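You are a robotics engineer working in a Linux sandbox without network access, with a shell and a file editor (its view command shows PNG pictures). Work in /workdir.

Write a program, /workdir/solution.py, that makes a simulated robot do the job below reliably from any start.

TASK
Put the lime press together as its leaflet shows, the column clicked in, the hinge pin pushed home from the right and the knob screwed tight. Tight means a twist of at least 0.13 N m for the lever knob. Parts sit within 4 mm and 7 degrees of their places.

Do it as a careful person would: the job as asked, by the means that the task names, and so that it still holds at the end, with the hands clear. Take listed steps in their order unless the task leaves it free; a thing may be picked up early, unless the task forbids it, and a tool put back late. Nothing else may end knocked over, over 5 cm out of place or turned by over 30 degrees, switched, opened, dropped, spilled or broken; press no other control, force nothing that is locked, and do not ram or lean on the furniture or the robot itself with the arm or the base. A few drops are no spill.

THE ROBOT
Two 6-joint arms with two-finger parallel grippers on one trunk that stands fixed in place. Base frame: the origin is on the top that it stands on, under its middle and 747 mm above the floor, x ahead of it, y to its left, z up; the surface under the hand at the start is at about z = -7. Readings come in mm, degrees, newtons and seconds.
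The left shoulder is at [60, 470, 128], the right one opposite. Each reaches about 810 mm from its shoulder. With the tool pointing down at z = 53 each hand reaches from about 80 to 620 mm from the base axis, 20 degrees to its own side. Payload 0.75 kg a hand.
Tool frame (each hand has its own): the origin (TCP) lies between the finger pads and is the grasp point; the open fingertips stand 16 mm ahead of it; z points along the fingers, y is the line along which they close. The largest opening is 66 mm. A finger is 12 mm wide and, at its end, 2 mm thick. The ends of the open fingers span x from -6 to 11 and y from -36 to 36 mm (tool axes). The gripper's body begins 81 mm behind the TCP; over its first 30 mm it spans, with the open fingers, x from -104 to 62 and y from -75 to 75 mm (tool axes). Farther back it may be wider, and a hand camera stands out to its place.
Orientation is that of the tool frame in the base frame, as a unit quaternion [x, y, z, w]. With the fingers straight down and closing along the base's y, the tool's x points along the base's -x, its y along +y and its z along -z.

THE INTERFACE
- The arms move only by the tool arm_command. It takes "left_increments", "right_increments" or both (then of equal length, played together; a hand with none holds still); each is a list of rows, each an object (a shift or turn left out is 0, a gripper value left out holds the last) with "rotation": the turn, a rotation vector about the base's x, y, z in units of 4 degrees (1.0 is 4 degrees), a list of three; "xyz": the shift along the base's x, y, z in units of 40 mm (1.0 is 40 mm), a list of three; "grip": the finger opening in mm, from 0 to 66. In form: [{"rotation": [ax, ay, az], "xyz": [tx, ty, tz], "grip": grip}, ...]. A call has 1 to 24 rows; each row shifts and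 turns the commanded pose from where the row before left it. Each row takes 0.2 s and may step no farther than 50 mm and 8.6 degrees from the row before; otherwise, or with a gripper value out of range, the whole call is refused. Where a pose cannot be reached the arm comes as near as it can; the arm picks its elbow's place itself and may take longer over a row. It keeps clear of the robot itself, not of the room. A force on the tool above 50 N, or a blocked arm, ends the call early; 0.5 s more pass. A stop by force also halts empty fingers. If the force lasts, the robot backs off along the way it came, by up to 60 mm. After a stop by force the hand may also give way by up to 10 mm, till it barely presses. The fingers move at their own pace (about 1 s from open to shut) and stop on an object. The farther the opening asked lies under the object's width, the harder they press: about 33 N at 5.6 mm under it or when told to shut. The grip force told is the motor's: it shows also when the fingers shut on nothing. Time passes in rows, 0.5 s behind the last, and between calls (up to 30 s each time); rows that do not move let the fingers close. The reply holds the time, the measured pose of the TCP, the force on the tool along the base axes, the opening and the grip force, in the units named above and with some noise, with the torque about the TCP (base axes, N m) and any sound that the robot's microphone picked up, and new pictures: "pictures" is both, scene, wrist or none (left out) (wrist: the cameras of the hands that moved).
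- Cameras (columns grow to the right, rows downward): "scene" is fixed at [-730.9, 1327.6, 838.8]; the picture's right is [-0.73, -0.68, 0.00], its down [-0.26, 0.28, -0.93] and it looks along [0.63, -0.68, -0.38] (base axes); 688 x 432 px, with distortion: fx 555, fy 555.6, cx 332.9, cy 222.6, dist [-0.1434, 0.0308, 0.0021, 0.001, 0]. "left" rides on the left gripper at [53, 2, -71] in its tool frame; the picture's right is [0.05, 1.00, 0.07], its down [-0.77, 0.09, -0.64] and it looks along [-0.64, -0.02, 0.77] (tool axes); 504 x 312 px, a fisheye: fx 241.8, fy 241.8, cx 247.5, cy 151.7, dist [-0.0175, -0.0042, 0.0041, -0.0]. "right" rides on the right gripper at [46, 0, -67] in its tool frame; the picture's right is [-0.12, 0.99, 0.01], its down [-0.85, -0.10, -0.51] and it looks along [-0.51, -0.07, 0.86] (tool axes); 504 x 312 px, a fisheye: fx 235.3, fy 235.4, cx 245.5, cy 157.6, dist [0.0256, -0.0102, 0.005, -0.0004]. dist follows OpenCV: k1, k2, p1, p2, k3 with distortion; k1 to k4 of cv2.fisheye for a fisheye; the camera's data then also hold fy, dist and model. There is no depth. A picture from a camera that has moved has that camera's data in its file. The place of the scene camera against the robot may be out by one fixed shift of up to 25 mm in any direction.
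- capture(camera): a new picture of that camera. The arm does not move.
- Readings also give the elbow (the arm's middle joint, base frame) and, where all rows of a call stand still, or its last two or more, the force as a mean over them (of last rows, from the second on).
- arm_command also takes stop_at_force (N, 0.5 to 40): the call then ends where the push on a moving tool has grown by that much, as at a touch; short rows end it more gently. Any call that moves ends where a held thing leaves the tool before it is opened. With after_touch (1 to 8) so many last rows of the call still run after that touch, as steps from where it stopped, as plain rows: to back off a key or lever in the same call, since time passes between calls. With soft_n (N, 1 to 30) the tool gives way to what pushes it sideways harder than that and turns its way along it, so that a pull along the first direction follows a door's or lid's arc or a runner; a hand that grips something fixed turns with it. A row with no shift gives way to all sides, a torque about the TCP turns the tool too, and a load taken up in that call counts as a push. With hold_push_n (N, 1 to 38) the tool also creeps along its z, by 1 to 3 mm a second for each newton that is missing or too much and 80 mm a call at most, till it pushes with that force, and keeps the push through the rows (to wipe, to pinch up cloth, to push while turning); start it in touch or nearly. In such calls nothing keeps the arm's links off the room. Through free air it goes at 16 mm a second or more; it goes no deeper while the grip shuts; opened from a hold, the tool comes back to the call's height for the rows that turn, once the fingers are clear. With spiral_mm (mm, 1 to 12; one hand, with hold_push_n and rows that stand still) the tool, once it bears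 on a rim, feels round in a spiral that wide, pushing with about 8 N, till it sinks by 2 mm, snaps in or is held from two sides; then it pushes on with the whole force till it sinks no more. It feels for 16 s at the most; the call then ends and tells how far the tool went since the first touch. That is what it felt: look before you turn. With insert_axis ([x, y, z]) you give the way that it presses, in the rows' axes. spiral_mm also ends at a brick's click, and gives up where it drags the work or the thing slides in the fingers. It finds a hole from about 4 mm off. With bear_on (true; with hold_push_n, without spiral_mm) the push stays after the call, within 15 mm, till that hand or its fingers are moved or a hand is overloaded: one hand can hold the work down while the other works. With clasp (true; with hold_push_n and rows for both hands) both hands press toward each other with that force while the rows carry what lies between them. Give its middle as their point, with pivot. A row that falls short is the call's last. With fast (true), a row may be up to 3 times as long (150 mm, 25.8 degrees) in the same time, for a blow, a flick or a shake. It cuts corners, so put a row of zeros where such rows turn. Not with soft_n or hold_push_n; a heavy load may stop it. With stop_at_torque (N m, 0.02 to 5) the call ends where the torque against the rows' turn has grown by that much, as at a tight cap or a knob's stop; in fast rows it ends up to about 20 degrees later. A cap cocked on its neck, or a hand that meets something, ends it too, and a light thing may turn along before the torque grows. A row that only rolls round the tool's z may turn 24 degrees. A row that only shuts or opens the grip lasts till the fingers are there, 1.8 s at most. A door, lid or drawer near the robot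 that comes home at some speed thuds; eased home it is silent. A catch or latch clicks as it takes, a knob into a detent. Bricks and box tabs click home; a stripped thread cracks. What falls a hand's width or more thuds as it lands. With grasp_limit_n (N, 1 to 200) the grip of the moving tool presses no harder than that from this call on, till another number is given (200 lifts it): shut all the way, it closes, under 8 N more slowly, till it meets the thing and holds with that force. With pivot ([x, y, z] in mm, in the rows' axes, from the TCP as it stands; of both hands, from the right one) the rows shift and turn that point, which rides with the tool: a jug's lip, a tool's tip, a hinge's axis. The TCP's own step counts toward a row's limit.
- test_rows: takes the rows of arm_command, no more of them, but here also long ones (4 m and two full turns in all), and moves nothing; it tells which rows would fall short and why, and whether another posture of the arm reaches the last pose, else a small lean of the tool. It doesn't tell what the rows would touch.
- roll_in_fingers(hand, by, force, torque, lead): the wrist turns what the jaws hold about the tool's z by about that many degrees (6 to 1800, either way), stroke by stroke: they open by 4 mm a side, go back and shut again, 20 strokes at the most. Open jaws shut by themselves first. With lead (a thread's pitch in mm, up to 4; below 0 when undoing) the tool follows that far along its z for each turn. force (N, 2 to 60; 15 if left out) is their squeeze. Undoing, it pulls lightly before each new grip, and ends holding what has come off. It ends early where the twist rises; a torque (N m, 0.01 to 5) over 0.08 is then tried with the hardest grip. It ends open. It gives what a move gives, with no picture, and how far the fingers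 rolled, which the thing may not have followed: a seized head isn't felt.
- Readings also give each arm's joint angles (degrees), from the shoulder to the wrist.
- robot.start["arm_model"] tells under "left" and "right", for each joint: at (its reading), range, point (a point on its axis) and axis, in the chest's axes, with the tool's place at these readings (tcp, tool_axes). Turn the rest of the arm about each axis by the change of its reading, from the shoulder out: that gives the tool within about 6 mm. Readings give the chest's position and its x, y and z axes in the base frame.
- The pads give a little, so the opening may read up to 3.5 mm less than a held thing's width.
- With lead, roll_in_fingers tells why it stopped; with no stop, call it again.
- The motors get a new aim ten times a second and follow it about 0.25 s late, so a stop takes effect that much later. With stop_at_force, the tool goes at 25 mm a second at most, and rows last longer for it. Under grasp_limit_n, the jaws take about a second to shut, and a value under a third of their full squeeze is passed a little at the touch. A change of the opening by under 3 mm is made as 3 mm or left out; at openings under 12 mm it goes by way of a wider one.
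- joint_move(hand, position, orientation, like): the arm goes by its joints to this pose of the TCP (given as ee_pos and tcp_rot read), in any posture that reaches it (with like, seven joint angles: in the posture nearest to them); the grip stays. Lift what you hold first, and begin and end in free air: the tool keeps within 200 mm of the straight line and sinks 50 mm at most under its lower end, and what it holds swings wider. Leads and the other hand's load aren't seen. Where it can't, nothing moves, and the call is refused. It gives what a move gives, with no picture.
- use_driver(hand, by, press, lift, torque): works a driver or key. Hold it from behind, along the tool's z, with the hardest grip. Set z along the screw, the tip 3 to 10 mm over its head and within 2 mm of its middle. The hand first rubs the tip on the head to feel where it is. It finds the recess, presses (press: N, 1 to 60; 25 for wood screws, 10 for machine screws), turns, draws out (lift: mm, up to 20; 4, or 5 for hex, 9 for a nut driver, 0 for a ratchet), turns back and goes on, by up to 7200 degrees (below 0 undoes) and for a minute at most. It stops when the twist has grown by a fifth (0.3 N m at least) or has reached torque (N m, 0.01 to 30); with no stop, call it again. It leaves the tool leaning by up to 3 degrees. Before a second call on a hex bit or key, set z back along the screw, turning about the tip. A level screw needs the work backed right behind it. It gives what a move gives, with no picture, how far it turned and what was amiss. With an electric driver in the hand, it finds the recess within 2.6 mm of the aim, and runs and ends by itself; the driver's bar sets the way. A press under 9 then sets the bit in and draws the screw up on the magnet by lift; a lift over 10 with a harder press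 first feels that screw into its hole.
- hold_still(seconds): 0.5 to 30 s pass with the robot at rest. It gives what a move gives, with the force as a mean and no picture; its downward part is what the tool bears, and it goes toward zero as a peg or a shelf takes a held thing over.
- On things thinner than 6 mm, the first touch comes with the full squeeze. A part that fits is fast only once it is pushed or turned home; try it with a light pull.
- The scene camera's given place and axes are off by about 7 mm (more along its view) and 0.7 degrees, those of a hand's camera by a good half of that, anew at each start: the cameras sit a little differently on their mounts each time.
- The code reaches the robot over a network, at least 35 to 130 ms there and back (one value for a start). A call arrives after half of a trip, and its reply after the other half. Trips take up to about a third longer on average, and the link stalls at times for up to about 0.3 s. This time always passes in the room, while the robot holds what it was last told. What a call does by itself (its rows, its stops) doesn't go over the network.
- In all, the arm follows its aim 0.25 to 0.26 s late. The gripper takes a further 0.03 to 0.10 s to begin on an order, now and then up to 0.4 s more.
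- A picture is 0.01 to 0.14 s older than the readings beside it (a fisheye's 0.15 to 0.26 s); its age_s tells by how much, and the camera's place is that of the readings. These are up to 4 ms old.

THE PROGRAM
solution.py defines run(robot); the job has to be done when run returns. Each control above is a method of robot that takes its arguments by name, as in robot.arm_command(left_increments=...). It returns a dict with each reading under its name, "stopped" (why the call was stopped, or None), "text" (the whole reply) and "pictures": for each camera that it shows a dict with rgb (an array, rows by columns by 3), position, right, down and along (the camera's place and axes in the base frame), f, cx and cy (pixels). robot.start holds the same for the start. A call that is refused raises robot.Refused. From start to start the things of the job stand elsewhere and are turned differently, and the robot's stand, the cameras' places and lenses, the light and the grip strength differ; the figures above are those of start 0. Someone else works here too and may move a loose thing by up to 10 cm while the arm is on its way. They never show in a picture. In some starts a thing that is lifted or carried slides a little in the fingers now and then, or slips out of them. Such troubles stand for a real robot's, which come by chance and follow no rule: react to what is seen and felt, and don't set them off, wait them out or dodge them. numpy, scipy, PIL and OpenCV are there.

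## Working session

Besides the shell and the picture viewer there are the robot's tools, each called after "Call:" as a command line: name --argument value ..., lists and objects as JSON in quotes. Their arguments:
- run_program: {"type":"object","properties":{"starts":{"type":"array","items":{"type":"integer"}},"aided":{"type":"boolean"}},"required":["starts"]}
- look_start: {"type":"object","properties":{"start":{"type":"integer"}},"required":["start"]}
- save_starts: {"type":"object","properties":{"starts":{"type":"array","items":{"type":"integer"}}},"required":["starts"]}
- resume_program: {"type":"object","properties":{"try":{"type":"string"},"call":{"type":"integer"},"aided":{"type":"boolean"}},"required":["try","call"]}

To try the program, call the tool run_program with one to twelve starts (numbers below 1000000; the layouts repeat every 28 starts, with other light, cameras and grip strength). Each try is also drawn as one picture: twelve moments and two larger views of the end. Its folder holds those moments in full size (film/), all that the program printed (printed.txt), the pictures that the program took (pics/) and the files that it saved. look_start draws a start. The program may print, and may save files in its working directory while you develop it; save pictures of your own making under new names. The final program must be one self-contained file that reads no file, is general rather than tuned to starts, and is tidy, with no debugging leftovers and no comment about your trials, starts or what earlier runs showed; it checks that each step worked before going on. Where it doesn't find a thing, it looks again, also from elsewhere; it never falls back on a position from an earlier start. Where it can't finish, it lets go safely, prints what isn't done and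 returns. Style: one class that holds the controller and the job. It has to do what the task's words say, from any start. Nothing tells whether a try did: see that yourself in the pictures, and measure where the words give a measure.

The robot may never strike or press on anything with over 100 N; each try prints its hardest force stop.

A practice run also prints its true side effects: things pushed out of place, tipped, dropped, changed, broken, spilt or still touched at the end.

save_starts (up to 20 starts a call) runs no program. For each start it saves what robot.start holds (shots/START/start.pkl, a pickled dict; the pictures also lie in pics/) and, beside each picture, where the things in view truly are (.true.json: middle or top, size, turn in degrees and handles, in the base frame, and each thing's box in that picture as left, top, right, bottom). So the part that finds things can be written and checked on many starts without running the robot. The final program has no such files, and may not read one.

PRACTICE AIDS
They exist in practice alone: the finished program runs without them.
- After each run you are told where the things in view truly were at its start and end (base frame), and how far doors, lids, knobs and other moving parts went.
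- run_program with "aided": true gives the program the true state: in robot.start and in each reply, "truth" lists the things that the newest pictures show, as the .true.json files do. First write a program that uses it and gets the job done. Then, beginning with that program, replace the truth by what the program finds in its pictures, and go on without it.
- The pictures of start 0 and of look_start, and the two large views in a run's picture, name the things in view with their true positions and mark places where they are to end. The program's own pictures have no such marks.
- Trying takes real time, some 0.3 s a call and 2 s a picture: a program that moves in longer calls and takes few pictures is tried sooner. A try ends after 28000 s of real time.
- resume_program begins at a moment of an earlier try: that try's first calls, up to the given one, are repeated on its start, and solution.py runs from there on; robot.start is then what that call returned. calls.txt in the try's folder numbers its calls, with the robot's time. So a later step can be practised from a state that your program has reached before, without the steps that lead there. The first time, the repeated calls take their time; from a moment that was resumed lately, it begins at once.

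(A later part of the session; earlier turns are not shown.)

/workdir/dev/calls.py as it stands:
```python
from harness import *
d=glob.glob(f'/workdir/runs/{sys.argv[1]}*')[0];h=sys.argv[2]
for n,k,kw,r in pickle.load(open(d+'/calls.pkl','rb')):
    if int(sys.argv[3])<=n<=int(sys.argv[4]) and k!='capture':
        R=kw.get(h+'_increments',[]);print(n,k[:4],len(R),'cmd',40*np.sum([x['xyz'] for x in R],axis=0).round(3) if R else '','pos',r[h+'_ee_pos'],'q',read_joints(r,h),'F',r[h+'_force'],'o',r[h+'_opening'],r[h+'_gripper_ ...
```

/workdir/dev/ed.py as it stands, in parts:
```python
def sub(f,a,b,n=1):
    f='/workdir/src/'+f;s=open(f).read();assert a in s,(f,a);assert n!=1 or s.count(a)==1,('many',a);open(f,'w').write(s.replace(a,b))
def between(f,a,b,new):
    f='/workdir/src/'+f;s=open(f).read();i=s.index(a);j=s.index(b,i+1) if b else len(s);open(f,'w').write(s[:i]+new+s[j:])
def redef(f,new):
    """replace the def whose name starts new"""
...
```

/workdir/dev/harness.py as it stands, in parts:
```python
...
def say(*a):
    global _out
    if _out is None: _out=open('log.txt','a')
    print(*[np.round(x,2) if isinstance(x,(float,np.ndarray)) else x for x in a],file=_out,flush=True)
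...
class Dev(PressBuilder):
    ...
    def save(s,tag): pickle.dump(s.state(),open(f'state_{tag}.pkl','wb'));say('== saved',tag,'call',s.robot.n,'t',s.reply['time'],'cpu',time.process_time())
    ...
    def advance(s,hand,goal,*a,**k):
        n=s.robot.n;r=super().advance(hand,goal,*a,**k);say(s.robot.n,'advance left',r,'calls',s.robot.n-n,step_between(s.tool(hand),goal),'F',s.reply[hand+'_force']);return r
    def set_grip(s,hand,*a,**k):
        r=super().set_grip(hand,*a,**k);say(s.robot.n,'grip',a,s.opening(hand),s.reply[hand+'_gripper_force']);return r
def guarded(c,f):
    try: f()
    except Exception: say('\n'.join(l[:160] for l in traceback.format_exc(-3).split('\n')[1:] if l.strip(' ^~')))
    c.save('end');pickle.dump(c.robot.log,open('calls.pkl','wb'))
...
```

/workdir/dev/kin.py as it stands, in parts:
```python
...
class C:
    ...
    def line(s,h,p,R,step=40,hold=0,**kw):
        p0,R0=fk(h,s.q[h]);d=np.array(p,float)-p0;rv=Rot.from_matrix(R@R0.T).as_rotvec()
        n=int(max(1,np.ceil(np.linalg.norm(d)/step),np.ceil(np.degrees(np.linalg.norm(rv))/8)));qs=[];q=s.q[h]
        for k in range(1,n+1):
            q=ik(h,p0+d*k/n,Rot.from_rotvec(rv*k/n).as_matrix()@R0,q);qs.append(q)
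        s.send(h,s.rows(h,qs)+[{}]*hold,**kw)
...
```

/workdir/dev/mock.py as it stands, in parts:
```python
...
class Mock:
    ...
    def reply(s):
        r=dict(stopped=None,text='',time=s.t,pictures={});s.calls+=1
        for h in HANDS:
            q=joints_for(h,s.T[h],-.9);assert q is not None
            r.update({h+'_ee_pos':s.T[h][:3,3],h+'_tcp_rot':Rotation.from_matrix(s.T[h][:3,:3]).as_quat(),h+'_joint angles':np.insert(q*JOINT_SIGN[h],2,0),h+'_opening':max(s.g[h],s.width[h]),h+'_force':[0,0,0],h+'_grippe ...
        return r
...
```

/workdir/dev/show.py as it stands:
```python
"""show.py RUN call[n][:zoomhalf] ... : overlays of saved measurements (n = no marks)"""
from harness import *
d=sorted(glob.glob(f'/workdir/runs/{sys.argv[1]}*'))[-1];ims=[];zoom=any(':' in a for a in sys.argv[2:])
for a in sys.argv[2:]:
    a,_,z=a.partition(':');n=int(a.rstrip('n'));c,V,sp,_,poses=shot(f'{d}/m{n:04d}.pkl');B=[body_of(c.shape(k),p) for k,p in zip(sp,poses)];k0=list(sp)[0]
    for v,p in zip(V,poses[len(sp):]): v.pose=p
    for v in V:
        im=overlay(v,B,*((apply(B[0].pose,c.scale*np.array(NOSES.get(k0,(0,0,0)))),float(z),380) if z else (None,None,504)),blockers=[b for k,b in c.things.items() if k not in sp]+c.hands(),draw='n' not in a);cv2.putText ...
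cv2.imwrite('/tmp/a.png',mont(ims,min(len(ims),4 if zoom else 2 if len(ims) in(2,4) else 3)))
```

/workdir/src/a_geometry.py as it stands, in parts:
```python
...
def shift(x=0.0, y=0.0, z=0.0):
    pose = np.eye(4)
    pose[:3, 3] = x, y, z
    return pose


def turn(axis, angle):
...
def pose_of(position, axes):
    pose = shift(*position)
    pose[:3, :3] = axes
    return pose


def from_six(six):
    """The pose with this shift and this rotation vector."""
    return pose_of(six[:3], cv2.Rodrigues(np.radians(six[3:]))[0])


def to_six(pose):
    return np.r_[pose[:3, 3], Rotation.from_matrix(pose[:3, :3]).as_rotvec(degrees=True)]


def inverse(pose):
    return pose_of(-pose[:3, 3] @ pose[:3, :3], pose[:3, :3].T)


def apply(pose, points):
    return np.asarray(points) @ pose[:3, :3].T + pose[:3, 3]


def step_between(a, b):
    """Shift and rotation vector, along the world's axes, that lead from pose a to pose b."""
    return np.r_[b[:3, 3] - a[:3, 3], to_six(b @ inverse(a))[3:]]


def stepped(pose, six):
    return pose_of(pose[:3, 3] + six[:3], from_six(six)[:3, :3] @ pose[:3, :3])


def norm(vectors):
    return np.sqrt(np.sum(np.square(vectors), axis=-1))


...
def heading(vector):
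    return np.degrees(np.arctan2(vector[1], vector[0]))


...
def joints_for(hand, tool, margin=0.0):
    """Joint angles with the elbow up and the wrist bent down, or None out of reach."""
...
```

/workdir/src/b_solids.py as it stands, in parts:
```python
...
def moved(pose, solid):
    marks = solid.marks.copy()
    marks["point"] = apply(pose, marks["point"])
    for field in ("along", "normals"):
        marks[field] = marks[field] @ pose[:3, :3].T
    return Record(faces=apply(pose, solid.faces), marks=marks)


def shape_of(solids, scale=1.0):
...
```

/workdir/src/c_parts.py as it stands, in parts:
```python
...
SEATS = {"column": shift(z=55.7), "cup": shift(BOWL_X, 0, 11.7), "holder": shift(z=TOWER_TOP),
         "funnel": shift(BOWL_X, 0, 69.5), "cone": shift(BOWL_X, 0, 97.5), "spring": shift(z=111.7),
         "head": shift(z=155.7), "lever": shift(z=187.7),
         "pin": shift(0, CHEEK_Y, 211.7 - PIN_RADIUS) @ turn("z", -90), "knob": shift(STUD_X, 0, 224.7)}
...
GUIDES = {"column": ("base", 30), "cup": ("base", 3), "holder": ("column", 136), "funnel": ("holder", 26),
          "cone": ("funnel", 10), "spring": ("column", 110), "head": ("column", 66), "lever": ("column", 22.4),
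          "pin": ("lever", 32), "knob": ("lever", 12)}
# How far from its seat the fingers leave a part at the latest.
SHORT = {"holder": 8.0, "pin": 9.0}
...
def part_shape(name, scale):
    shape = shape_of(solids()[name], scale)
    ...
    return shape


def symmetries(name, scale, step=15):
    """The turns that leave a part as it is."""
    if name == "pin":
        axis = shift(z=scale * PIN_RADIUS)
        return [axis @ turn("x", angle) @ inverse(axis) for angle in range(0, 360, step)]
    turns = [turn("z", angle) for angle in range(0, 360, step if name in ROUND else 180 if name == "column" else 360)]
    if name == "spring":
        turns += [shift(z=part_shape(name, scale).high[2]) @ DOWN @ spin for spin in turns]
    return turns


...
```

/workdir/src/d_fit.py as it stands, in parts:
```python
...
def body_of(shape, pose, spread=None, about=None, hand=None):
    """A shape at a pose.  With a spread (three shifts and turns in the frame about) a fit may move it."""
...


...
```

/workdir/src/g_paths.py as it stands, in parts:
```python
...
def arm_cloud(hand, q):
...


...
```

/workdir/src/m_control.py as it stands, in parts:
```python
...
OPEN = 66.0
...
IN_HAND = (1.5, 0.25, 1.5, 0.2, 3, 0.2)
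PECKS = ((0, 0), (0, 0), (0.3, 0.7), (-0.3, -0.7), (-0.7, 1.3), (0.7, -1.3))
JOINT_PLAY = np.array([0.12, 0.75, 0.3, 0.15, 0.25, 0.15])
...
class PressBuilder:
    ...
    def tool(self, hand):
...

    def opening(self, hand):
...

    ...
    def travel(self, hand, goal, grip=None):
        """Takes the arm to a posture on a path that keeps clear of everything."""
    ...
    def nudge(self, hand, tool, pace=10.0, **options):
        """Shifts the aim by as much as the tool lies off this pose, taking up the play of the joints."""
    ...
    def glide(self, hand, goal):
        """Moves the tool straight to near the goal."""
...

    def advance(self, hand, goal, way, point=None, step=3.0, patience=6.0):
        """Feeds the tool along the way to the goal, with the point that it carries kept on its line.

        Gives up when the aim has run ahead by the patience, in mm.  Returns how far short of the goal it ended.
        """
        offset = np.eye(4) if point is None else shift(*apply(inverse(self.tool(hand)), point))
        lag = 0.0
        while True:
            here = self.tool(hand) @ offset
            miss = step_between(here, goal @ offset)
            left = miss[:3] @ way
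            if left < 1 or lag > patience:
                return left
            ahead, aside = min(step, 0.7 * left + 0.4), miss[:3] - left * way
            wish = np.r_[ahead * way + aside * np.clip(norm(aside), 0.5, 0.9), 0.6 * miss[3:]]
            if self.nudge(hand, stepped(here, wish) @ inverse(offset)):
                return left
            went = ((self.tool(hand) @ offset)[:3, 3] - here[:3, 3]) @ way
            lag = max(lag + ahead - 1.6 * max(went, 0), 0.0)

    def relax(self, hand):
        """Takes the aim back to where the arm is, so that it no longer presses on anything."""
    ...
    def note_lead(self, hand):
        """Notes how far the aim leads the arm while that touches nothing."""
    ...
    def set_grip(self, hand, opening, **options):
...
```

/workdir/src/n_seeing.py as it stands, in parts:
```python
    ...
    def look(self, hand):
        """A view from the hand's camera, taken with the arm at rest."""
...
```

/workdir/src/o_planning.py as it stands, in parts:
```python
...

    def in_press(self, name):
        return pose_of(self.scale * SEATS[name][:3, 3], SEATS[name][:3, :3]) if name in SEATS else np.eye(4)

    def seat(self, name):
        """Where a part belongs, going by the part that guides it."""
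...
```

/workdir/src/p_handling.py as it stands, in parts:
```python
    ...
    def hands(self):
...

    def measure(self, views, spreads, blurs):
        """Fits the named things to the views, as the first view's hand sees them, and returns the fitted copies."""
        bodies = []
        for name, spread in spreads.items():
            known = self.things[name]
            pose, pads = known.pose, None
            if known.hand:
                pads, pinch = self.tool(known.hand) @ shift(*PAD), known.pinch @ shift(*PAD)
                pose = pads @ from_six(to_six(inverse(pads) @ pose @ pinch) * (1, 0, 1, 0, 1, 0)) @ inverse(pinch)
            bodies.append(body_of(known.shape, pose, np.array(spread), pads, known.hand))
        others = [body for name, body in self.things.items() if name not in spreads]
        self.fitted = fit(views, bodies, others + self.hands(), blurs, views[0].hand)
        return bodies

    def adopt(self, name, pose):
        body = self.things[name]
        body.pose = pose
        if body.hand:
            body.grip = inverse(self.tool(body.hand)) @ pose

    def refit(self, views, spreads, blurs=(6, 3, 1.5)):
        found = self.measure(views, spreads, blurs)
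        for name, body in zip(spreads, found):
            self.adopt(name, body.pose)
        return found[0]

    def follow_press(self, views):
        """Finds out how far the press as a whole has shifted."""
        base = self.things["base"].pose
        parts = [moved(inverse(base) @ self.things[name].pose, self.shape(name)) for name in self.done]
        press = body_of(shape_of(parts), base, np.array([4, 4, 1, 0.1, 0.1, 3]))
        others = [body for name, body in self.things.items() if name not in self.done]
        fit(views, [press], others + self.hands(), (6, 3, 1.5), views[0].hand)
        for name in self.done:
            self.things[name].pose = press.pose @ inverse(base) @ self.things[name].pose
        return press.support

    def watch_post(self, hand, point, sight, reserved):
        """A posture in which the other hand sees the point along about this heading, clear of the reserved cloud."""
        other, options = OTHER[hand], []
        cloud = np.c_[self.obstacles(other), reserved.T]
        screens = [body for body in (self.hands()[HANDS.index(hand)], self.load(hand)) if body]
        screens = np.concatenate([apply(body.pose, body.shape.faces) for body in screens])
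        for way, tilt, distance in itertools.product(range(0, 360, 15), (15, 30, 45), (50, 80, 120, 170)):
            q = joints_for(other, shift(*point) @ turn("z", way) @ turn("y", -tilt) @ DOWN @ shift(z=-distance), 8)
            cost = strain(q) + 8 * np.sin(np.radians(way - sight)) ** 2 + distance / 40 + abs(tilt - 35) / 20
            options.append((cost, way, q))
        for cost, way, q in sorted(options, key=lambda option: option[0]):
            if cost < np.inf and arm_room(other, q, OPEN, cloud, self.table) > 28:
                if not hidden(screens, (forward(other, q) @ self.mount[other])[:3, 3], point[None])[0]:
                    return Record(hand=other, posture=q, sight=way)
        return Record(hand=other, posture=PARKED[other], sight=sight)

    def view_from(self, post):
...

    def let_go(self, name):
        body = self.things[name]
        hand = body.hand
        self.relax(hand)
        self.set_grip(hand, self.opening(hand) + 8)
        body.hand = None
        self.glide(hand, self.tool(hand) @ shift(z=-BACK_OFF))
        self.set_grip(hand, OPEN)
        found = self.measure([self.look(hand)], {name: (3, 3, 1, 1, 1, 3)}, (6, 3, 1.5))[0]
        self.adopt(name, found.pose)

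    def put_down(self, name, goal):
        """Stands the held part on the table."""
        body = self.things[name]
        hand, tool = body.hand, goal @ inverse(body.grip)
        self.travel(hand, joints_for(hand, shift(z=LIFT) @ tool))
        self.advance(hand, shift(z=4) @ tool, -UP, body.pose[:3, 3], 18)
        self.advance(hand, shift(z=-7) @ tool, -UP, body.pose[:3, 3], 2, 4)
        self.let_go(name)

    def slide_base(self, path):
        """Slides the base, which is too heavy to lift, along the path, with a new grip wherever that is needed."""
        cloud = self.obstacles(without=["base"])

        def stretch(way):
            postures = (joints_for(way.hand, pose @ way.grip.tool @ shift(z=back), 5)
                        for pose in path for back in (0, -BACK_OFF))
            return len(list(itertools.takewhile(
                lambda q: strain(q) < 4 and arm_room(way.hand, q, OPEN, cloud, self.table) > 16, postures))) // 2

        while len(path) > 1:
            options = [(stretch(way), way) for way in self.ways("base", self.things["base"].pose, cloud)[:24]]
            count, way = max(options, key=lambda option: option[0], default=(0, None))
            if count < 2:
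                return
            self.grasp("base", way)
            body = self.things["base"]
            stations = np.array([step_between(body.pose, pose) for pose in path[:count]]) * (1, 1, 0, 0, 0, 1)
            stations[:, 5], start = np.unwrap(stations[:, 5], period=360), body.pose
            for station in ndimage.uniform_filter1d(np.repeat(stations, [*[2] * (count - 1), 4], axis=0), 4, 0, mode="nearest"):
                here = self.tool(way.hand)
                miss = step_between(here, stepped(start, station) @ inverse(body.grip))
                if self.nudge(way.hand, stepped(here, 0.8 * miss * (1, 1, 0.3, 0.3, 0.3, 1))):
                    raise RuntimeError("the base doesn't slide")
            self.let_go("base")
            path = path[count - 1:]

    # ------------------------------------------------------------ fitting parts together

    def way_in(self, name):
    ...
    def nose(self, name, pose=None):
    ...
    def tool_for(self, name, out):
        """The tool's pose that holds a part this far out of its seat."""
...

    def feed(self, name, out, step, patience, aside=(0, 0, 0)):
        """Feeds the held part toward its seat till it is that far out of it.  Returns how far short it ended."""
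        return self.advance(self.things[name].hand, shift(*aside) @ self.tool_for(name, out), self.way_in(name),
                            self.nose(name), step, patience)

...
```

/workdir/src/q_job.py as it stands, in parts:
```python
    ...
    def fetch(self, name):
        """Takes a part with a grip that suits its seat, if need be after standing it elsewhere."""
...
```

```bash
cd /workdir && dev/lg
```

```text
press 0.62 [2.33 -2.23 0.13 -0.02 0.01 -1.84]
249 measure holder sup0.53 seen333 d[-0.2 0.2 0.2 0.1 -0.3 0.3] column sup0.61 seen58 d[-0.3 0.7 -0.3 -0.2 0. 0. ]
252 advance left -0.84 calls 3 [-0.4 0.58 0.83 0.17 -0.08 -0.03] F [5.8, 7.5, -0.3]
259 measure holder sup0.57 seen403 d[-0.4 0.2 0.5 0. -0.1 0.3] column sup0.62 seen104 d[-1.9 1. 0.5 -0.1 -0.2 0.2]
== saved holder_lined call 259 t 348.7 cpu 1.48
269 advance left 0.51 calls 10 [-0.07 0.02 -0.53 0.26 -0. 0.08] F [-0.7, 0.9, 0.7]
271 advance left 117.12 calls 2 [0.05 -1.34 -117.03 -1.05 0.19 0.28] F [1.3, -0.2, 9.9]
316 advance left -0.05 calls 45 [0.13 0.27 0.06 -0.14 -0.05 -0.04] F [-2.1, -1.7, 1.4]
318 grip (37.4,) 37.6 0.1
320 grip (66.0,) 65.3 0.1
322 measure holder sup0.48 seen93 d[-0.9 -2.2 -4. -0.1 0.3 1.4]
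seated [7.34 -0.82 1.36 0.31 -0.86 1.01]
== saved holder call 322 t 398.8 cpu 1.86
326 measure funnel sup0.68 seen212 d[1. 1.4 -2.2 -2. 0.3 1.1]
327 grip (66,) 65.3 0.0
332 advance left 0.4 calls 5 [-0.74 -0.19 -0.54 -0.08 0.33 0.2 ] F [-1.4, -6.1, 0.9]
333 grip (0,) 57.1 32.5
336 measure funnel sup0.57 seen266 d[-1.7 0.1 0.9 -0.1 -0.7 0. ]
# funnel right 2.94 [-1.07 0. 44.13 0. 160. 0. ]
== saved funnel_taken call 336 t 419.0 cpu 2.64
press 0.48 [-0.91 2.45 -0.91 0.23 0.22 1.06]
343 measure funnel sup0.55 seen350 d[0.1 0.1 -0.3 -0.2 0.1 0.1] holder sup0.62 seen220 d[0.2 1.5 -1.7 0.9 0.1 -0.1]
349 advance left -1.97 calls 6 [0.43 0.03 1.98 -0.23 -0.09 0.14] F [1.1, 1.6, 1.6]
356 measure funnel sup0.57 seen448 d[0. 0.1 -0.1 -0.2 -0. 0.1] holder sup0.59 seen406 d[0.1 0.2 0. 0.7 0.1 -0.3]
== saved funnel_lined call 356 t 444.2 cpu 3.48
366 advance left -0.72 calls 10 [-0.39 0.58 0.72 0.28 0.05 -0.05] F [1.0, -1.2, 2.4]
368 advance left -0.39 calls 2 [0.62 -0.19 0.39 -0.13 -0.06 -0.15] F [0.6, 1.3, 2.7]
375 advance left 3.93 calls 7 [0.17 -0.63 -3.93 -0.3 0.21 -0.24] F [-1.5, -4.8, 11.5]
377 grip (65.1,) 65.0 0.1
379 grip (66.0,) 65.0 0.1
381 measure funnel sup0.62 seen225 d[0.4 0.3 0.3 -0.3 0. 0.2]
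seated [0.28 0.42 0.34 -0.04 0.15 0.44]
== saved funnel call 381 t 465.0 cpu 3.66
385 measure cone sup0.64 seen100 d[0.3 -0.5 -0.6 -0.1 0.5 -1.5]
386 grip ((45.27349114786921),) 44.9 0.0
391 advance left -0.11 calls 5 [0.41 2.61 0.41 0.41 -0.29 0.48] F [-0.8, -3.7, 1.0]
392 grip (0,) 35.6 32.9
395 measure cone sup0.50 seen102 d[-0.2 0.3 -1. -0. -0.6 -0. ]
# cone right 2.26 [-0.17 0. 20.27 0. 165. 0. ]
== saved cone_taken call 395 t 484.8 cpu 3.99
press 0.53 [-1.25 0.34 -1.45 -0.22 -0.03 1.2 ]
400 measure cone sup0.42 seen109 d[-0.1 -0.1 1.5 0. 0.8 0. ] funnel sup0.57 seen176 d[-0.1 -0.1 0.8 0.3 -0. 0. ]
404 advance left -1.82 calls 4 [1.04 1.76 1.82 0.52 -0.1 0.06] F [-2.7, -6.3, -2.2]
410 measure cone sup0.55 seen120 d[0. -0. 0.9 0. -1.9 -0. ] funnel sup0.54 seen170 d[-0.1 0. 0.6 0.1 0.1 -0. ]
== saved cone_lined call 410 t 497.6 cpu 4.7
419 advance left -0.75 calls 9 [0.2 1.1 0.75 0.29 -0.16 0.12] F [-1.9, -5.3, -1.2]
419 advance left -8.78 calls 0 [0.22 1.04 8.79 0.29 -0.16 0.12] F [-1.9, -5.3, -1.2]
423 advance left 4.83 calls 4 [-0.71 -0.78 -4.83 -0.36 0.23 0.16] F [0.7, 0.4, 12.2]
425 grip (43.6,) 43.9 0.0
427 grip (66.0,) 65.7 0.1
429 measure cone sup0.43 seen87 d[0.1 0.1 1.2 0.2 -0.3 0.4]
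seated [1.36 0.1 2.11 0.06 -0.87 0.34]
== saved cone call 429 t 514.1 cpu 4.84
432 measure spring sup0.58 seen80 d[-0.7 1. -1.6 -0.3 0.1 2.8]
433 grip ((39.692954048197024),) 39.9 0.1
438 advance left 0.02 calls 5 [-0.02 0.1 0.04 -0.06 -0.01 0.21] F [-3.4, -0.7, 1.3]
439 grip (0,) 30.0 32.9
442 measure spring sup0.51 seen84 d[0.2 -0.6 -0.1 0.1 -2. -0.1]
# spring right 1.16 [-2.83 0. 40.8 0. 150. 0. ]
== saved spring_taken call 442 t 528.8 cpu 5.27
press 0.41 [1.26 -7.35 -0.62 0.11 -0.03 4.33]
448 measure spring sup0.41 seen120 d[0.2 -0.5 -0.4 0.1 -0.3 -0.1] column sup0.57 seen76 d[0.8 0.4 0.2 0.1 -0. -0.2]
452 advance left -0.68 calls 4 [-0.47 1.16 0.67 0.09 0.19 0.08] F [6.6, 8.9, 3.3]
459 measure spring sup0.41 seen158 d[0.4 -0.3 -0.3 0.2 0.4 -0.1] column sup0.65 seen131 d[-1.5 0.9 1.4 -0. -0. -0.3]
== saved spring_lined call 459 t 549.9 cpu 5.92
470 advance left 1.13 calls 11 [-0.56 -0.15 -1.12 -0.25 0.19 -0.02] F [1.8, 0.8, 6.1]
472 advance left 92.32 calls 2 [-0.25 0.29 -92.29 -0.82 0.47 0.25] F [3.9, 4.4, 13.8]
511 advance left 4.69 calls 39 [-0.22 -0.63 -4.66 -0.7 -0.14 0.65] F [1.8, 2.1, 11.3]
513 grip (37.7,) 37.6 0.0
515 grip (66.0,) 65.7 0.1
517 measure spring sup0.52 seen72 d[0.8 2.2 0.2 0.1 -0.5 0.7]
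seated [2.56 -0.65 0.57 -0.53 -0.64 0.29]
== saved spring call 517 t 596.6 cpu 6.29
521 measure head sup0.68 seen170 d[-0.2 -0.5 0.2 -0.6 -0.2 0.1]
522 grip ((38.397472221487405),) 38.6 0.1
526 advance left 0.78 calls 4 [1.25 -0.09 -0.33 -0.15 -0.14 -0.09] F [-2.2, -1.3, 1.7]
527 grip (0,) 29.4 33.0
530 measure head sup0.61 seen160 d[-0.3 0.1 -0.6 -0. 0.4 -0.2]
535 advance left -0.26 calls 4 [-0.32 0.8 0.25 -0.12 0.07 0.11] F [-0.1, -0.2, 1.1]
541 advance left 6.15 calls 6 [-0.91 -0.35 -6.14 -0.01 0.35 -0.7 ] F [-0.9, 2.3, 28.4]
543 grip (37.4,) 37.3 0.1
545 grip (66.0,) 66.0 0.1
547 measure head sup0.68 seen168 d[-0.4 0.1 -0.5 -0.8 0.3 -0. ]
551 measure head sup0.69 seen139 d[0.2 0.7 -0.3 1.1 0.5 0.1]
552 grip ((38.397472221487405),) 38.0 0.1
557 advance left -0.96 calls 5 [-0.21 -0.55 0.8 0.17 -0.03 0. ] F [1.1, -1.1, 1.6]
558 grip (0,) 29.4 33.6
561 measure head sup0.68 seen147 d[0.2 0.1 0.3 0.3 0.4 0.3]
# head right 0.37 [1.96 -0. 29.05 -175.73 0. 38.96]
== saved head_taken call 561 t 651.8 cpu 7.06
press 0.36 [4.3 -3.78 -0.03 0.09 0.02 -3.39]
568 measure head sup0.61 seen241 d[0.1 0.1 0. 0.2 0.1 0.2] column sup0.59 seen44 d[-0.3 2.6 -0.5 -0.2 -0. -0. ]
571 advance left 0.07 calls 3 [-0.92 -0.4 -0.06 -0.14 -0.03 -0.13] F [6.7, 8.8, 2.2]
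578 measure head sup0.60 seen321 d[-0.1 0.1 -0. 0.2 -0.2 0.1] column sup0.62 seen88 d[-2. 0.5 0.8 0.1 -0.2 -0. ]
== saved head_lined call 578 t 673.2 cpu 7.8
586 advance left 7.45 calls 8 [-0.13 -0.41 -7.45 0.03 -0.12 0.14] F [-3.3, -8.2, -1.8]
595 advance left 7.56 calls 7 [0.5 0.07 -7.55 -0.35 0.13 0.01] F [1.3, 0.3, 3.1]
605 advance left 7.56 calls 8 [-0.21 0.61 -7.56 -0.28 0.09 0.16] F [-1.0, -4.6, 0.2]
615 advance left 7.58 calls 8 [-0.44 0.62 -7.58 -0.39 -0.01 0.47] F [-0.4, -0.8, 4.7]
629 advance left 1.08 calls 12 [0.45 0.31 -1.07 -0.33 -0.17 0.01] F [-0.7, -1.0, 5.2]
631 advance left 48.97 calls 2 [2.01 -1.99 -48.93 -0.71 0.29 0.02] F [-2.2, -1.3, 15.9]
634 advance left 64.94 calls 3 [2.2 -1.81 -64.9 -0.59 0.14 -0.27] F [-4.9, -1.3, 11.3]
 File "/workdir/dev/harness.py", line 46, in guarded
 try: f()
 File "solution.py", line 12, in job
 if left>6: raise RuntimeError('stuck')
RuntimeError: stuck
== saved end call 634 t 717.3 cpu 8.14
```

```bash
cd /workdir/dev && python3 show.py 023 259 459 578 && cp /tmp/a.png /tmp/b.png && python3 show.py 023 578:35 578n:35; python3 calls.py 023 right 620 634
```

```text
620 arm_ 1 cmd [-1.16 -1.48 -0.4 ] pos [300.2, 8.4, 253.7] q [ 58.93  20.97  59.9   12.21  76.99 -34.  ] F [5.3, 8.0, 2.4] o 29.4 32.3 
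621 arm_ 1 cmd [-0.52 -0.92 -1.68] pos [299.7, 7.6, 249.2] q [ 58.93  20.75  61.07  12.24  76.28 -34.19] F [5.8, 9.0, 1.5] o 29.4 32.9 
622 arm_ 1 cmd [ 0.2  -0.16 -1.6 ] pos [298.0, 7.4, 248.0] q [ 58.88  20.58  61.6   12.8   76.1  -34.68] F [4.3, 7.5, 1.2] o 29.4 33.1 
623 arm_ 1 cmd [ 2.56  0.28 -4.36] pos [299.0, 8.0, 246.4] q [ 58.82  20.59  61.94  12.83  75.53 -34.8 ] F [4.4, 8.5, 3.0] o 29.4 32.8 
624 arm_ 1 cmd [ 0.04 -0.64  0.  ] pos [298.7, 7.3, 243.5] q [ 58.83  20.51  62.55  12.81  75.23 -34.8 ] F [4.9, 9.7, 2.3] o 29.4 33.0 
625 arm_ 1 cmd [ 0.72  0.24 -1.48] pos [298.7, 7.6, 242.9] q [ 59.01  20.15  63.31  12.41  74.31 -34.59] F [4.6, 9.1, 2.3] o 29.4 33.4 
626 arm_ 1 cmd [  1.24   2.48 -12.28] pos [298.7, 7.3, 242.8] q [ 58.99  20.15  63.3   12.38  74.41 -34.56] F [-0.5, -0.7, -1.3] o 29.4 33.0 
627 arm_ 1 cmd [ 0.68  0.44 -2.6 ] pos [299.0, 7.3, 242.4] q [ 58.78  20.15  63.46  12.94  74.28 -34.79] F [1.4, 2.6, 5.0] o 29.4 32.5 
628 arm_ 1 cmd [0.6  0.44 0.08] pos [299.1, 7.3, 242.4] q [ 58.76  20.15  63.45  12.95  74.28 -34.86] F [-1.2, -1.5, 5.5] o 29.4 32.6 
629 arm_ 1 cmd [-0.12  0.48 -0.68] pos [299.1, 7.3, 242.4] q [ 58.76  20.15  63.45  12.95  74.28 -34.86] F [-0.7, -1.0, 5.2] o 29.4 32.8 
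630 arm_ 1 cmd [ 2.88 -1.64 -6.96] pos [299.0, 7.4, 242.4] q [ 58.86  20.16  63.42  12.72  74.26 -34.78] F [-1.9, -1.9, 8.8] o 29.4 32.8 
631 arm_ 1 cmd [ 1.32 -0.48 -4.92] pos [298.9, 8.6, 242.5] q [ 58.94  19.98  63.81  12.74  73.52 -34.86] F [-2.2, -1.3, 15.9] o 29.4 32.7 
632 arm_ 1 cmd [ 0.84 -2.72 -2.96] pos [298.8, 8.5, 242.5] q [ 58.92  19.78  64.17  12.84  73.17 -34.96] F [-1.2, 1.3, 16.0] o 29.4 32.9 
633 arm_ 1 cmd [ 2.56 -0.52  0.64] pos [298.8, 8.5, 242.5] q [ 58.93  19.78  64.17  12.82  73.17 -35.02] F [-4.3, -3.0, 14.8] o 29.4 32.7 
634 arm_ 1 cmd [ 1.8  -1.68 -2.48] pos [298.8, 8.3, 242.4] q [ 58.86  20.09  63.6   12.92  73.86 -35.16] F [-4.9, -1.3, 11.3] o 29.4 33.1 
```

View /tmp/b.png

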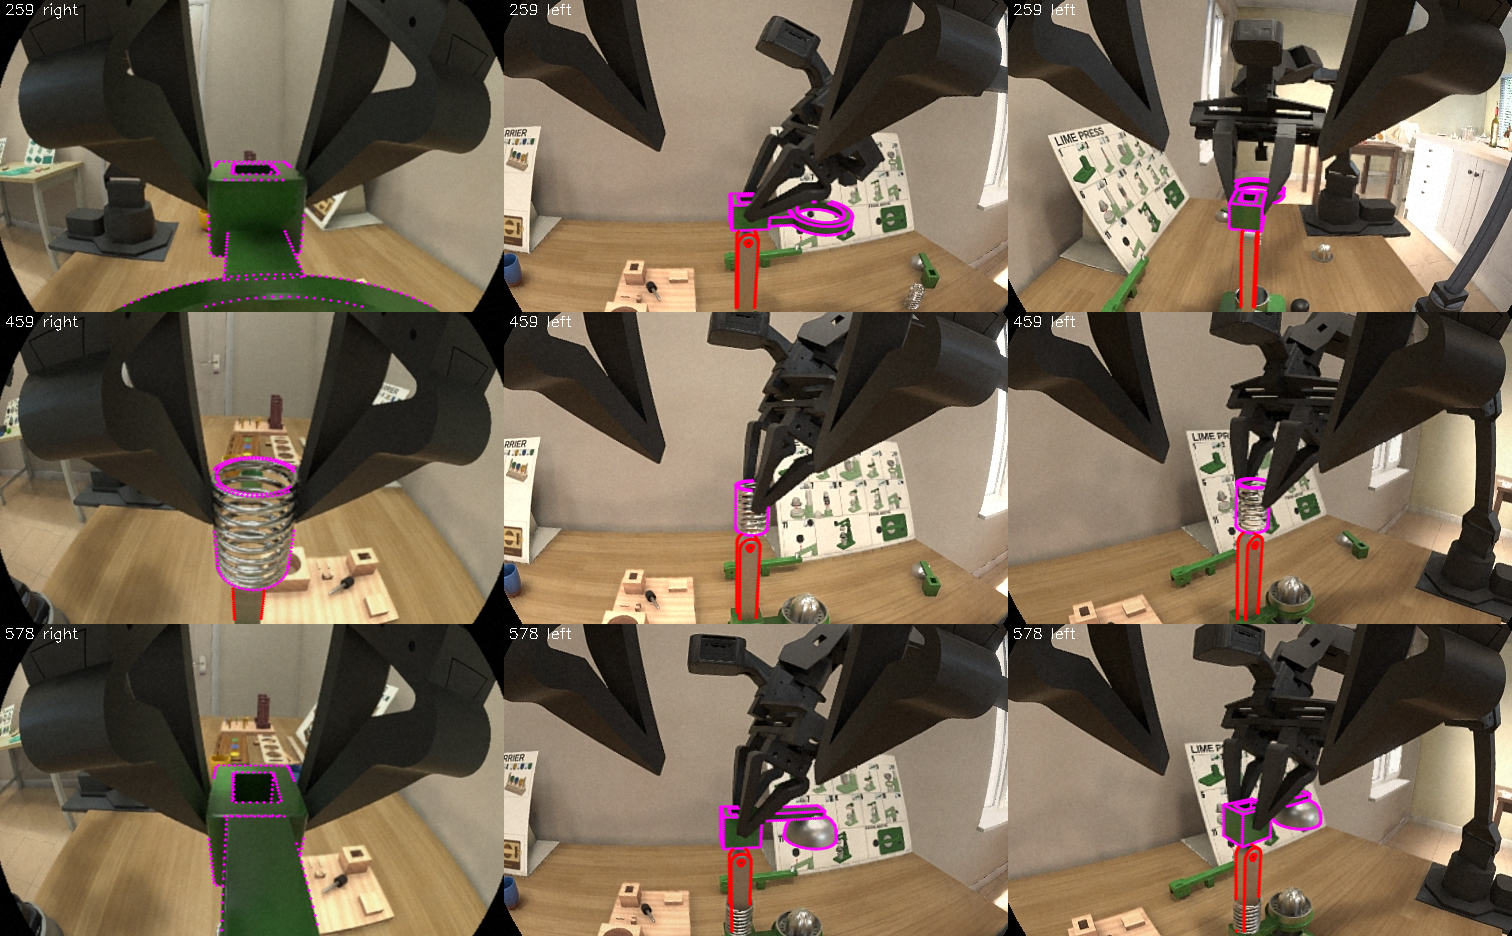

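View /tmp/a.png

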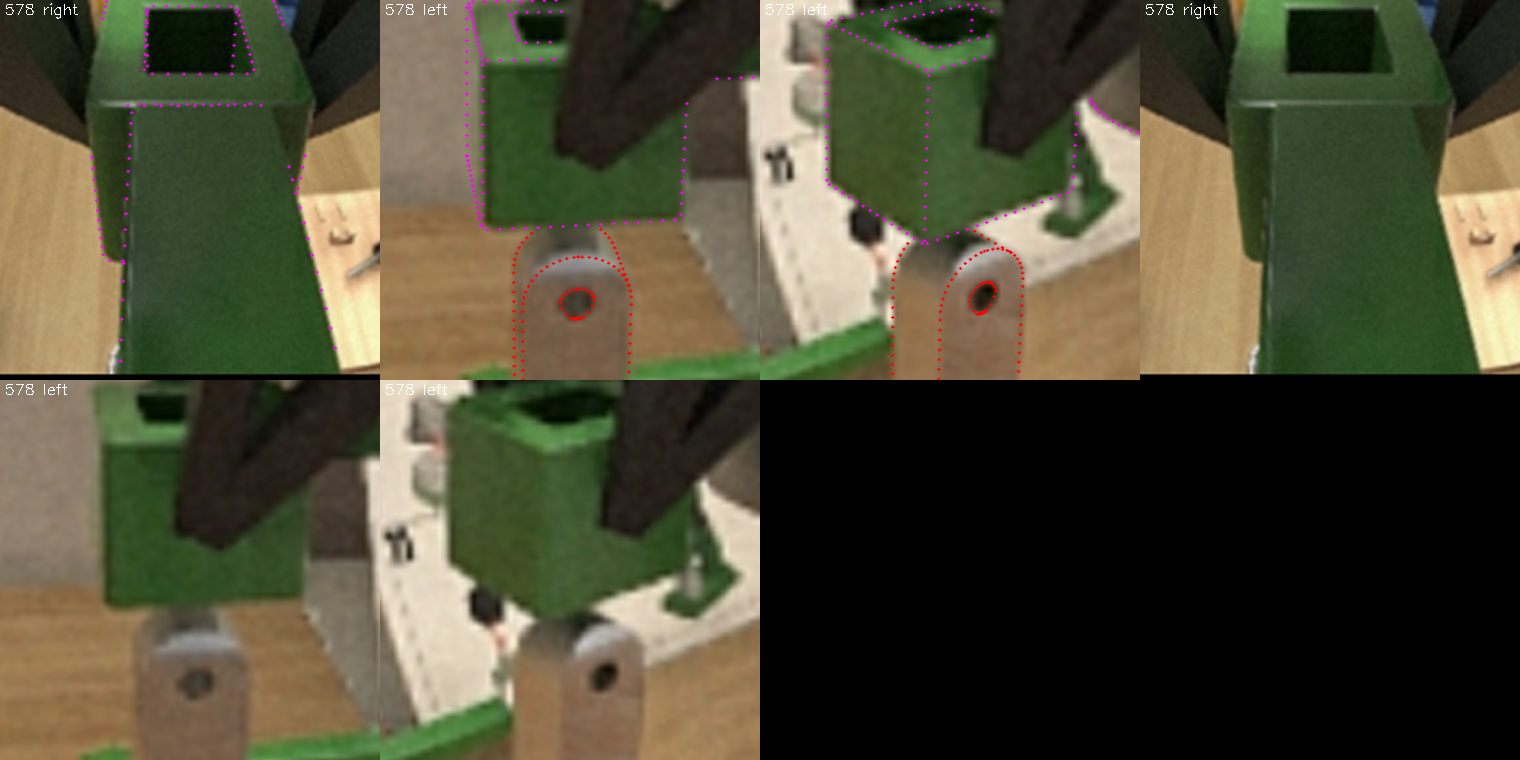

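```bash
cd /workdir && python3 - <<'E'
import sys; sys.path.insert(0,'dev')
from ed import *
sub('c_parts.py','''def symmetries(''','''def in_press(name, scale):
    return pose_of(scale * SEATS[name][:3, 3], SEATS[name][:3, :3]) if name in SEATS else np.eye(4)


@functools.lru_cache(maxsize=2)
def press_shape(names, scale):
    return shape_of([moved(in_press(name, scale), part_shape(name, scale)) for name in names])


def symmetries(''')
redef('o_planning.py','''
    def in_press(self, name):
        return in_press(name, self.scale)
''')
sub('c_parts.py','''# How far from its seat the fingers''','''# How deep in its guide a part may catch on a ledge, and how widely to feel for the way on, along and across the press.
LEDGES = {"column": [(1, 1, 1)], "holder": [(0, 0, 1), (6.5, 1, 0)], "spring": [(6.5, 1.6, 1.6)],
          "head": [(0, 0, 1), (6.5, 1, 0)], "lever": [(0, 0, 1)], "cone": [(1, 2, 2)], "pin": [(2, 1.5, 1.5)]}
# How far from its seat the fingers''')
sub('m_control.py',"PECKS = ((0, 0), (0, 0), (0.3, 0.7), (-0.3, -0.7), (-0.7, 1.3), (0.7, -1.3))",
 "PECKS = ((0, 0), (0, 0), (0.6, 0.6), (-0.6, -0.6), (-0.9, 0.9), (0.9, -0.9), (0, 1.5), (0, -1.5), (1.5, 0), (-1.5, 0))")
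redef('m_control.py','''
    def advance(self, hand, goal, way, point=None, step=3.0, patience=6.0, force=15.0, steer=1.0):
        """Feeds the tool along the way to the goal, and steers the point that it carries onto its line.

        Gives up when the aim has run ahead by the patience, in mm, at the force, or when something snaps home.
        Returns how far short of the goal it ended.
        """
        offset = np.eye(4) if point is None else shift(*apply(inverse(self.tool(hand)), point))
        lag, self.sounds = 0.0, ""
        while True:
            here = self.tool(hand) @ offset
            miss = step_between(here, goal @ offset)
            left = miss[:3] @ way
            if left < 1 or lag > patience or (lag and -way @ self.reply[hand + "_force"] > force) or self.snapped():
                return left
            ahead, aside = min(step, 0.7 * left + 0.4), miss[:3] - left * way
            wish = np.r_[ahead * way + steer * aside * np.clip(norm(aside), 0.5, 0.9), steer * 0.6 * miss[3:]]
            if self.nudge(hand, stepped(here, wish) @ inverse(offset)):
                return left
            went = ((self.tool(hand) @ offset)[:3, 3] - here[:3, 3]) @ way
            lag = max(lag + ahead - 1.6 * max(went, 0), 0.0)

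    def snapped(self):
        return "snap" in self.sounds or "click" in self.sounds
''')
between('p_handling.py','    def measure(','    def watch_post','''    def measure(self, views, spreads, blurs):
        """Fits the named things to the views, as the first view's hand sees them, and returns the fitted copies.

        The name "press" stands for all that has been put together so far.
        """
        bodies, named = [], list(spreads)
        for name, spread in spreads.items():
            known = self.things["base" if name == "press" else name]
            shape, pose, about = known.shape, known.pose, None
            if name == "press":
                shape, named = press_shape(tuple(self.done), self.scale), named + self.done
            elif known.hand:
                about, pinch = self.tool(known.hand) @ shift(*PAD), known.pinch @ shift(*PAD)
                pose = about @ from_six(to_six(inverse(about) @ pose @ pinch) * (1, 0, 1, 0, 1, 0)) @ inverse(pinch)
            bodies.append(body_of(shape, pose, np.array(spread), about, known.hand))
        others = [body for name, body in self.things.items() if name not in named]
        self.fitted = fit(views, bodies, others + self.hands(), blurs, views[0].hand)
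        return bodies

    def adopt(self, name, pose):
        if name == "press":
            for part in self.done:
                self.things[part].pose = pose @ self.in_press(part)
        else:
            body = self.things[name]
            body.pose = pose
            if body.hand:
                body.grip = inverse(self.tool(body.hand)) @ pose

    def refit(self, views, spreads, blurs=(6, 3, 1.5)):
        found = self.measure(views, spreads, blurs)
        for name, body in zip(spreads, found):
            self.adopt(name, body.pose)
        return found[0]

''')
sub('p_handling.py',"[:3, 3], point[None])[0]:","[:3, 3], point[None] - 20 * UP)[0]:")
sub('m_control.py',"PECKS =","ON_TABLE, IN_PLAY = (3, 3, 1, 0.1, 0.1, 1.5), (1.5, 1.5, 1, 0.4, 0.4, 0.5)\nPECKS =")
between('p_handling.py','    def feed(',None,'''    def feed(self, name, out, step, patience, aside=(0, 0, 0), **options):
        """Feeds the held part toward its seat till it is that far out of it.  Returns how far short it ended."""
        return self.advance(self.things[name].hand, shift(*aside) @ self.tool_for(name, out), self.way_in(name),
                            self.nose(name), step, patience, **options)

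    def line_up(self, name):
        """Holds a part just before its guide, and measures the two against each other from three sides."""
        body, guide, depth = self.things[name], GUIDES[name][0], self.depth(name)
        hand = body.hand
        self.travel(hand, joints_for(hand, self.tool_for(name, depth + 22)))
        sweep = [self.tool_for(name, depth), self.tool_for(name, 0), self.tool_for(name, 0) @ shift(z=-BACK_OFF)]
        reserved = [arm_cloud(hand, joints_for(hand, pose)) for pose in sweep]
        reserved += [apply(pose @ body.grip, body.shape.cloud) for pose in sweep[:2]]
        mouth = self.nose(name, sweep[0] @ body.grip)
        post = self.watch_post(hand, mouth, heading(self.things["base"].pose[:2, 0]), reserved[0])
        self.refit([self.view_from(post), self.look(hand)][::-1], {name: IN_HAND, "press": ON_TABLE})
        self.feed(name, depth + 10, 6, 10)
        views = [self.look(hand), self.view_from(post),
                 self.view_from(self.watch_post(hand, mouth, post.sight + 90, np.concatenate(reserved)))]
        self.refit(views, {name: IN_HAND, "press": ON_TABLE}, (4, 2))
        self.refit(views, {name: IN_HAND, guide: IN_PLAY}, (2, 1, 0.7))
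        self.note_lead(hand)

    def enter(self, name):
        """Tries the held part lightly on each ledge of its guide, a little aside each time, till it goes past."""
        hand, way, along = self.things[name].hand, self.way_in(name), self.things["base"].pose[:3, 0]
        axes = np.array([along, np.cross(way, along)])
        for level, *widths in LEDGES.get(name, ()):
            out = self.depth(name) - self.scale * level
            for peck in PECKS:
                if self.feed(name, out - 4.5, 1.5, 3.5, np.multiply(peck, widths) @ axes) < 2.5:
                    break
                self.relax(hand)
                self.advance(hand, self.tool_for(name, out + 4), -way, step=2.5, steer=0)
            else:
                return False
            felt = axes @ step_between(self.tool_for(name, 0), self.tool(hand))[:3] * np.equal(widths, 1)
            guide = self.things[GUIDES[name][0]]
            guide.pose = shift(*felt @ axes) @ guide.pose
        return True

    def misfit(self, name):
        """Measures a part that has been left on the press: how well it is seen, and how far it is off its seat."""
        views = [self.look(hand) for hand in HANDS]
        self.adopt("press", self.things["base"].pose)
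        self.adopt(name, self.seat(name))
        found = self.refit(views, {name: (3, 3, 3, 2, 2, 2), "press": ON_TABLE})
        return found.support, to_six(inverse(self.seat(name)) @ found.pose)
''')
redef('p_handling.py','''
    def let_go(self, name):
        body = self.things[name]
        hand = body.hand
        self.relax(hand)
        self.set_grip(hand, self.opening(hand) + 8)
        body.hand = None
        self.glide(hand, self.tool(hand) @ shift(z=-BACK_OFF))
        self.set_grip(hand, OPEN)
''')
sub('p_handling.py',"2, 4)\n        self.let_go(name)\n","2, 4)\n        self.let_go(name)\n        self.refit([self.look(hand)], {name: (3, 3, 1, 1, 1, 3)})\n")
sub('p_handling.py','''            self.let_go("base")\n''','''            self.let_go("base")
            body.pose = shift(*body.pose[:2, 3], self.table) @ turn("z", heading(body.pose[:2, 0]))
            self.refit([self.look(way.hand)], {"base": ON_TABLE})
''')
E
python3 - <<'E'
s=open('/workdir/dev/harness.py').read()
i=s.index("    def follow_press");j=s.index("    def advance");s=s[:i]+s[j:]
s=s.replace("say(s.robot.n,'advance left',r,'calls',s.robot.n-n,step_between(s.tool(hand),goal),'F',s.reply[hand+'_force'])","say(s.robot.n,f'adv {r:.1f} n{s.robot.n-n}',step_between(s.tool(hand),goal)[:3].round(1),'F',np.round(s.reply[hand+'_force']).astype(int))")
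s=s.replace("say(s.robot.n,'grip',a,s.opening(hand),s.reply[hand+'_gripper_force'])","a[0]<1 and say(s.robot.n,'grip',s.opening(hand),s.reply[hand+'_gripper_force'])")
open('/workdir/dev/harness.py','w').write(s)
s=open('/workdir/dev/show.py').read()
s=s.replace("body_of(c.shape(k),p)","body_of(press_shape(tuple(c.done),c.scale) if k=='press' else c.shape(k),p)").replace("if k not in sp]","if k not in sp and not('press' in sp and k in c.done)]")
open('/workdir/dev/show.py','w').write(s)
E
cat > solution.py <<'E'
import sys; sys.path.insert(0,'/workdir/dev')
from harness import *
def run(robot):
    c=Dev(robot,'/workdir/runs/023_start11/state_head_taken.pkl')
    def job():
        c.adopt('press',shift(301,6,c.table)@turn('z',-92))
        for n in ('head','lever'):
            if n!='head': m=c.move=c.fetch(n);say('#',n,m.hand,m.cost,to_six(m.grip.tool));c.save(n+'_taken')
            c.line_up(n);c.save(n+'_lined')
            if not c.enter(n): raise RuntimeError('no entry')
            c.feed(n,14,7,8,steer=.2);left=c.feed(n,SHORT.get(n,-4),2,4,steer=.2 if n=='head' else 1)
            c.save(n+'_in')
            c.let_go(n);say('seated',*c.misfit(n));c.done.append(n);c.save(n)
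        n='pin';m=c.move=c.fetch(n);say('#',n,m.hand,m.cost,to_six(m.grip.tool));c.save(n+'_taken')
        c.line_up(n);c.save(n+'_lined')
    guarded(c,job)
E
```

```text
(no output)
```

Call:
resume_program --try "023_start11" --call 561

```text
start 11: the program ran to its end; ended at 836 s after 179 calls; force stops 0; side effects: press pin is still touched; picture: runs/024_start11/film.png
truly, at the start (base frame, mm): lime press base middle [389.0, -45.0, 41.0], turned -79.0 degrees; steel juice cup middle [293.0, -190.0, 23.0], turned -162.0 degrees; funnel holder middle [457.0, -256.0, 11.0], turned 59.0 degrees; press funnel middle [196.0, 153.0, 17.0], turned 29.0 degrees; strainer cone middle [145.0, -266.0, 15.0], turned -95.0 degrees; return spring middle [306.0, -319.0, 20.0], turned 159.0 degrees; press head middle [375.0, -429.0, 14.0], turned 59.0 degrees; press lever middle [523.0, -79.0, 22.0], turned 1.0 degrees; hinge pin middle [439.0, 142.0, 17.0], turned 28.0 degrees; press column middle [487.0, 185.0, 91.0], turned 90.0 degrees; lever knob middle [220.0, -84.0, 12.0], turned 132.0 degrees; blue clay cup middle [441.0, 467.0, 25.0], turned -77.0 degrees; green clay cup middle [307.0, 441.0, 25.0], turned -119.0 degrees; yellow clay cup middle [257.0, 530.0, 25.0], turned -116.0 degrees; deck rest middle [422.0, 696.0, 4.0], turned -76.0 degrees; tasting carrier leaflet middle [649.0, 712.0, 139.0], turned -90.0 degrees
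truly, at the end (base frame, mm): lime press base middle [299.0, -44.0, 41.0], turned -2.0 degrees; steel juice cup middle [299.0, -69.0, 34.0], turned -106.0 degrees; funnel holder middle [299.0, -39.0, 96.0], turned -2.0 degrees; press funnel middle [298.0, -69.0, 85.0], turned 40.0 degrees; strainer cone middle [298.0, -71.0, 112.0], turned -65.0 degrees; return spring middle [300.0, 6.0, 132.0], turned 164.0 degrees; press head middle [299.0, -37.0, 170.0], turned -2.0 degrees; press lever middle [297.0, -67.0, 209.0], turned -2.0 degrees; hinge pin middle [345.0, 4.0, 211.0], turned -1.0 degrees; press column middle [300.0, 6.0, 137.0], turned -2.0 degrees; lever knob middle [220.0, -84.0, 12.0], turned 132.0 degrees; press parts rack middle [417.0, 146.0, 18.0], turned -89.0 degrees
```

```bash
cd /workdir && dev/lg
```

```text
568 measure head sup0.61 seen226 d[0.1 0.1 -0. 0.2 0.1 0.2] press sup0.52 seen177 d[-1. -0.2 0.7 -0. -0. -0.7]
570 adv -1.6 n2 [-1.7 -1.7 1.6] F [6 10 3]
577 measure head sup0.63 seen324 d[0. 0.1 -0. 0.2 -0.1 0.2] press sup0.53 seen257 d[0.8 -1. -0.4 -0. -0. -0. ]
577 measure head sup0.63 seen323 d[0.1 0.2 -0.3 0.3 -0.1 0.1] column sup0.67 seen80 d[0. -0.2 -0.6 0.1 0.1 0.1]
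== saved head_lined call 577 t 672.9 cpu 1.95
588 adv -1.9 n11 [-0.1 -0.3 1.9] F [5 9 2]
592 adv 3.9 n4 [-0.3 -0.1 -3.9] F [2 3 6]
594 adv 0.6 n1 [0.1 2. 0.6] F [-3 -5 -6]
600 adv 3.9 n6 [-0.4 0.4 -3.9] F [1 -2 2]
605 adv -2.3 n4 [0.5 2.5 -2.3] F [-4 -6 -5]
614 adv 0.6 n9 [-0. 0.5 -0.6] F [1 4 2]
617 adv 33.6 n3 [0.2 0.6 -33.6] F [2 3 2]
640 adv 3.2 n23 [-0.3 -0.1 -3.2] F [2 4 12]
== saved head_in call 640 t 722.6 cpu 2.32
648 measure head sup0.65 seen217 d[1. -3.7 -0.1 1.1 -0.3 0.6] press sup0.55 seen116 d[1.5 -4. -1. 0. -0. 0.5]
seated 0.65 [-0.54 -0.36 1.69 0.2 1.11 0.02]
== saved head call 648 t 730.0 cpu 2.63
652 measure lever sup0.65 seen110 d[0.7 1.2 1.5 -1. 0.4 -0.1]
658 adv 0.1 n5 [-1. -1.7 -1.1] F [1 1 2]
659 grip 14.5 33.1
662 measure lever sup0.66 seen82 d[0.2 0.2 0.3 0.3 -0.6 0.5]
# lever right 1.03 [38.71 -0. 40.8 -173.87 0. 46.59]
== saved lever_taken call 662 t 749.3 cpu 2.93
668 measure lever sup0.56 seen176 d[1.5 0.1 -1.2 0.2 -0.4 0.3] press sup0.57 seen288 d[-0.5 2.3 -0.2 0. 0. -0.3]
672 adv -2.5 n4 [0.3 0.4 2.5] F [2 4 2]
679 measure lever sup0.54 seen368 d[0.3 0.1 -0.3 0.2 -0.2 0.2] press sup0.57 seen483 d[-0.4 -0.3 0.4 0. 0. -0.3]
679 measure lever sup0.55 seen367 d[0.5 0.2 -0.4 0.1 -0.2 0.1] column sup0.64 seen55 d[-0.5 -0.4 0.5 -0. -0. 0.1]
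== saved lever_lined call 679 t 769.4 cpu 4.0
688 adv -0.3 n9 [-0. -0.1 0.2] F [6 8 2]
689 adv 0.6 n1 [0.1 0.7 -0.7] F [5 6 2]
701 adv 3.1 n12 [0. 0.1 -2.9] F [2 2 5]
== saved lever_in call 701 t 786.8 cpu 4.13
709 measure lever sup0.58 seen321 d[0.9 -1.4 -1.2 1. -2. -0.1] press sup0.55 seen245 d[1. -1.7 -0.2 -0. -0. -0.4]
seated 0.58 [-0.73 0.45 0.49 1.9 1.14 0.31]
== saved lever call 709 t 794.2 cpu 4.56
714 measure pin sup0.70 seen54 d[-0.7 3.2 0.1 -0.3 0.7 -3.4]
720 adv -1.2 n5 [0.5 -1.2 1.1] F [-4 4 0]
721 grip 16.5 33.1
724 measure pin sup0.64 seen45 d[0.1 0. 0.3 -0. -3. 0.1]
# pin left 2.47 [-4.48 0. 19.27 0. 180. 0. ]
== saved pin_taken call 724 t 816.7 cpu 5.52
730 measure pin sup0.59 seen72 d[-0. -0.1 0.1 -0. 0.3 0.1] press sup0.54 seen566 d[0.2 0.4 1. 0.1 -0. 1. ]
733 adv 0.8 n3 [-0.7 1.3 -0.6] F [6 -8 2]
740 measure pin sup0.56 seen91 d[0.1 -0.2 -0.1 -0. -1.7 0.1] press sup0.53 seen907 d[-0.1 -0.3 -0.3 0.1 -0. 0.1]
740 measure pin sup0.59 seen90 d[0.2 -0.2 -0.3 -0. 1.3 0.1] lever sup0.59 seen431 d[-0.3 0.4 -0.6 0.7 -0.4 -0.5]
== saved pin_lined call 740 t 835.5 cpu 6.82
== saved end call 740 t 835.5 cpu 6.83
```

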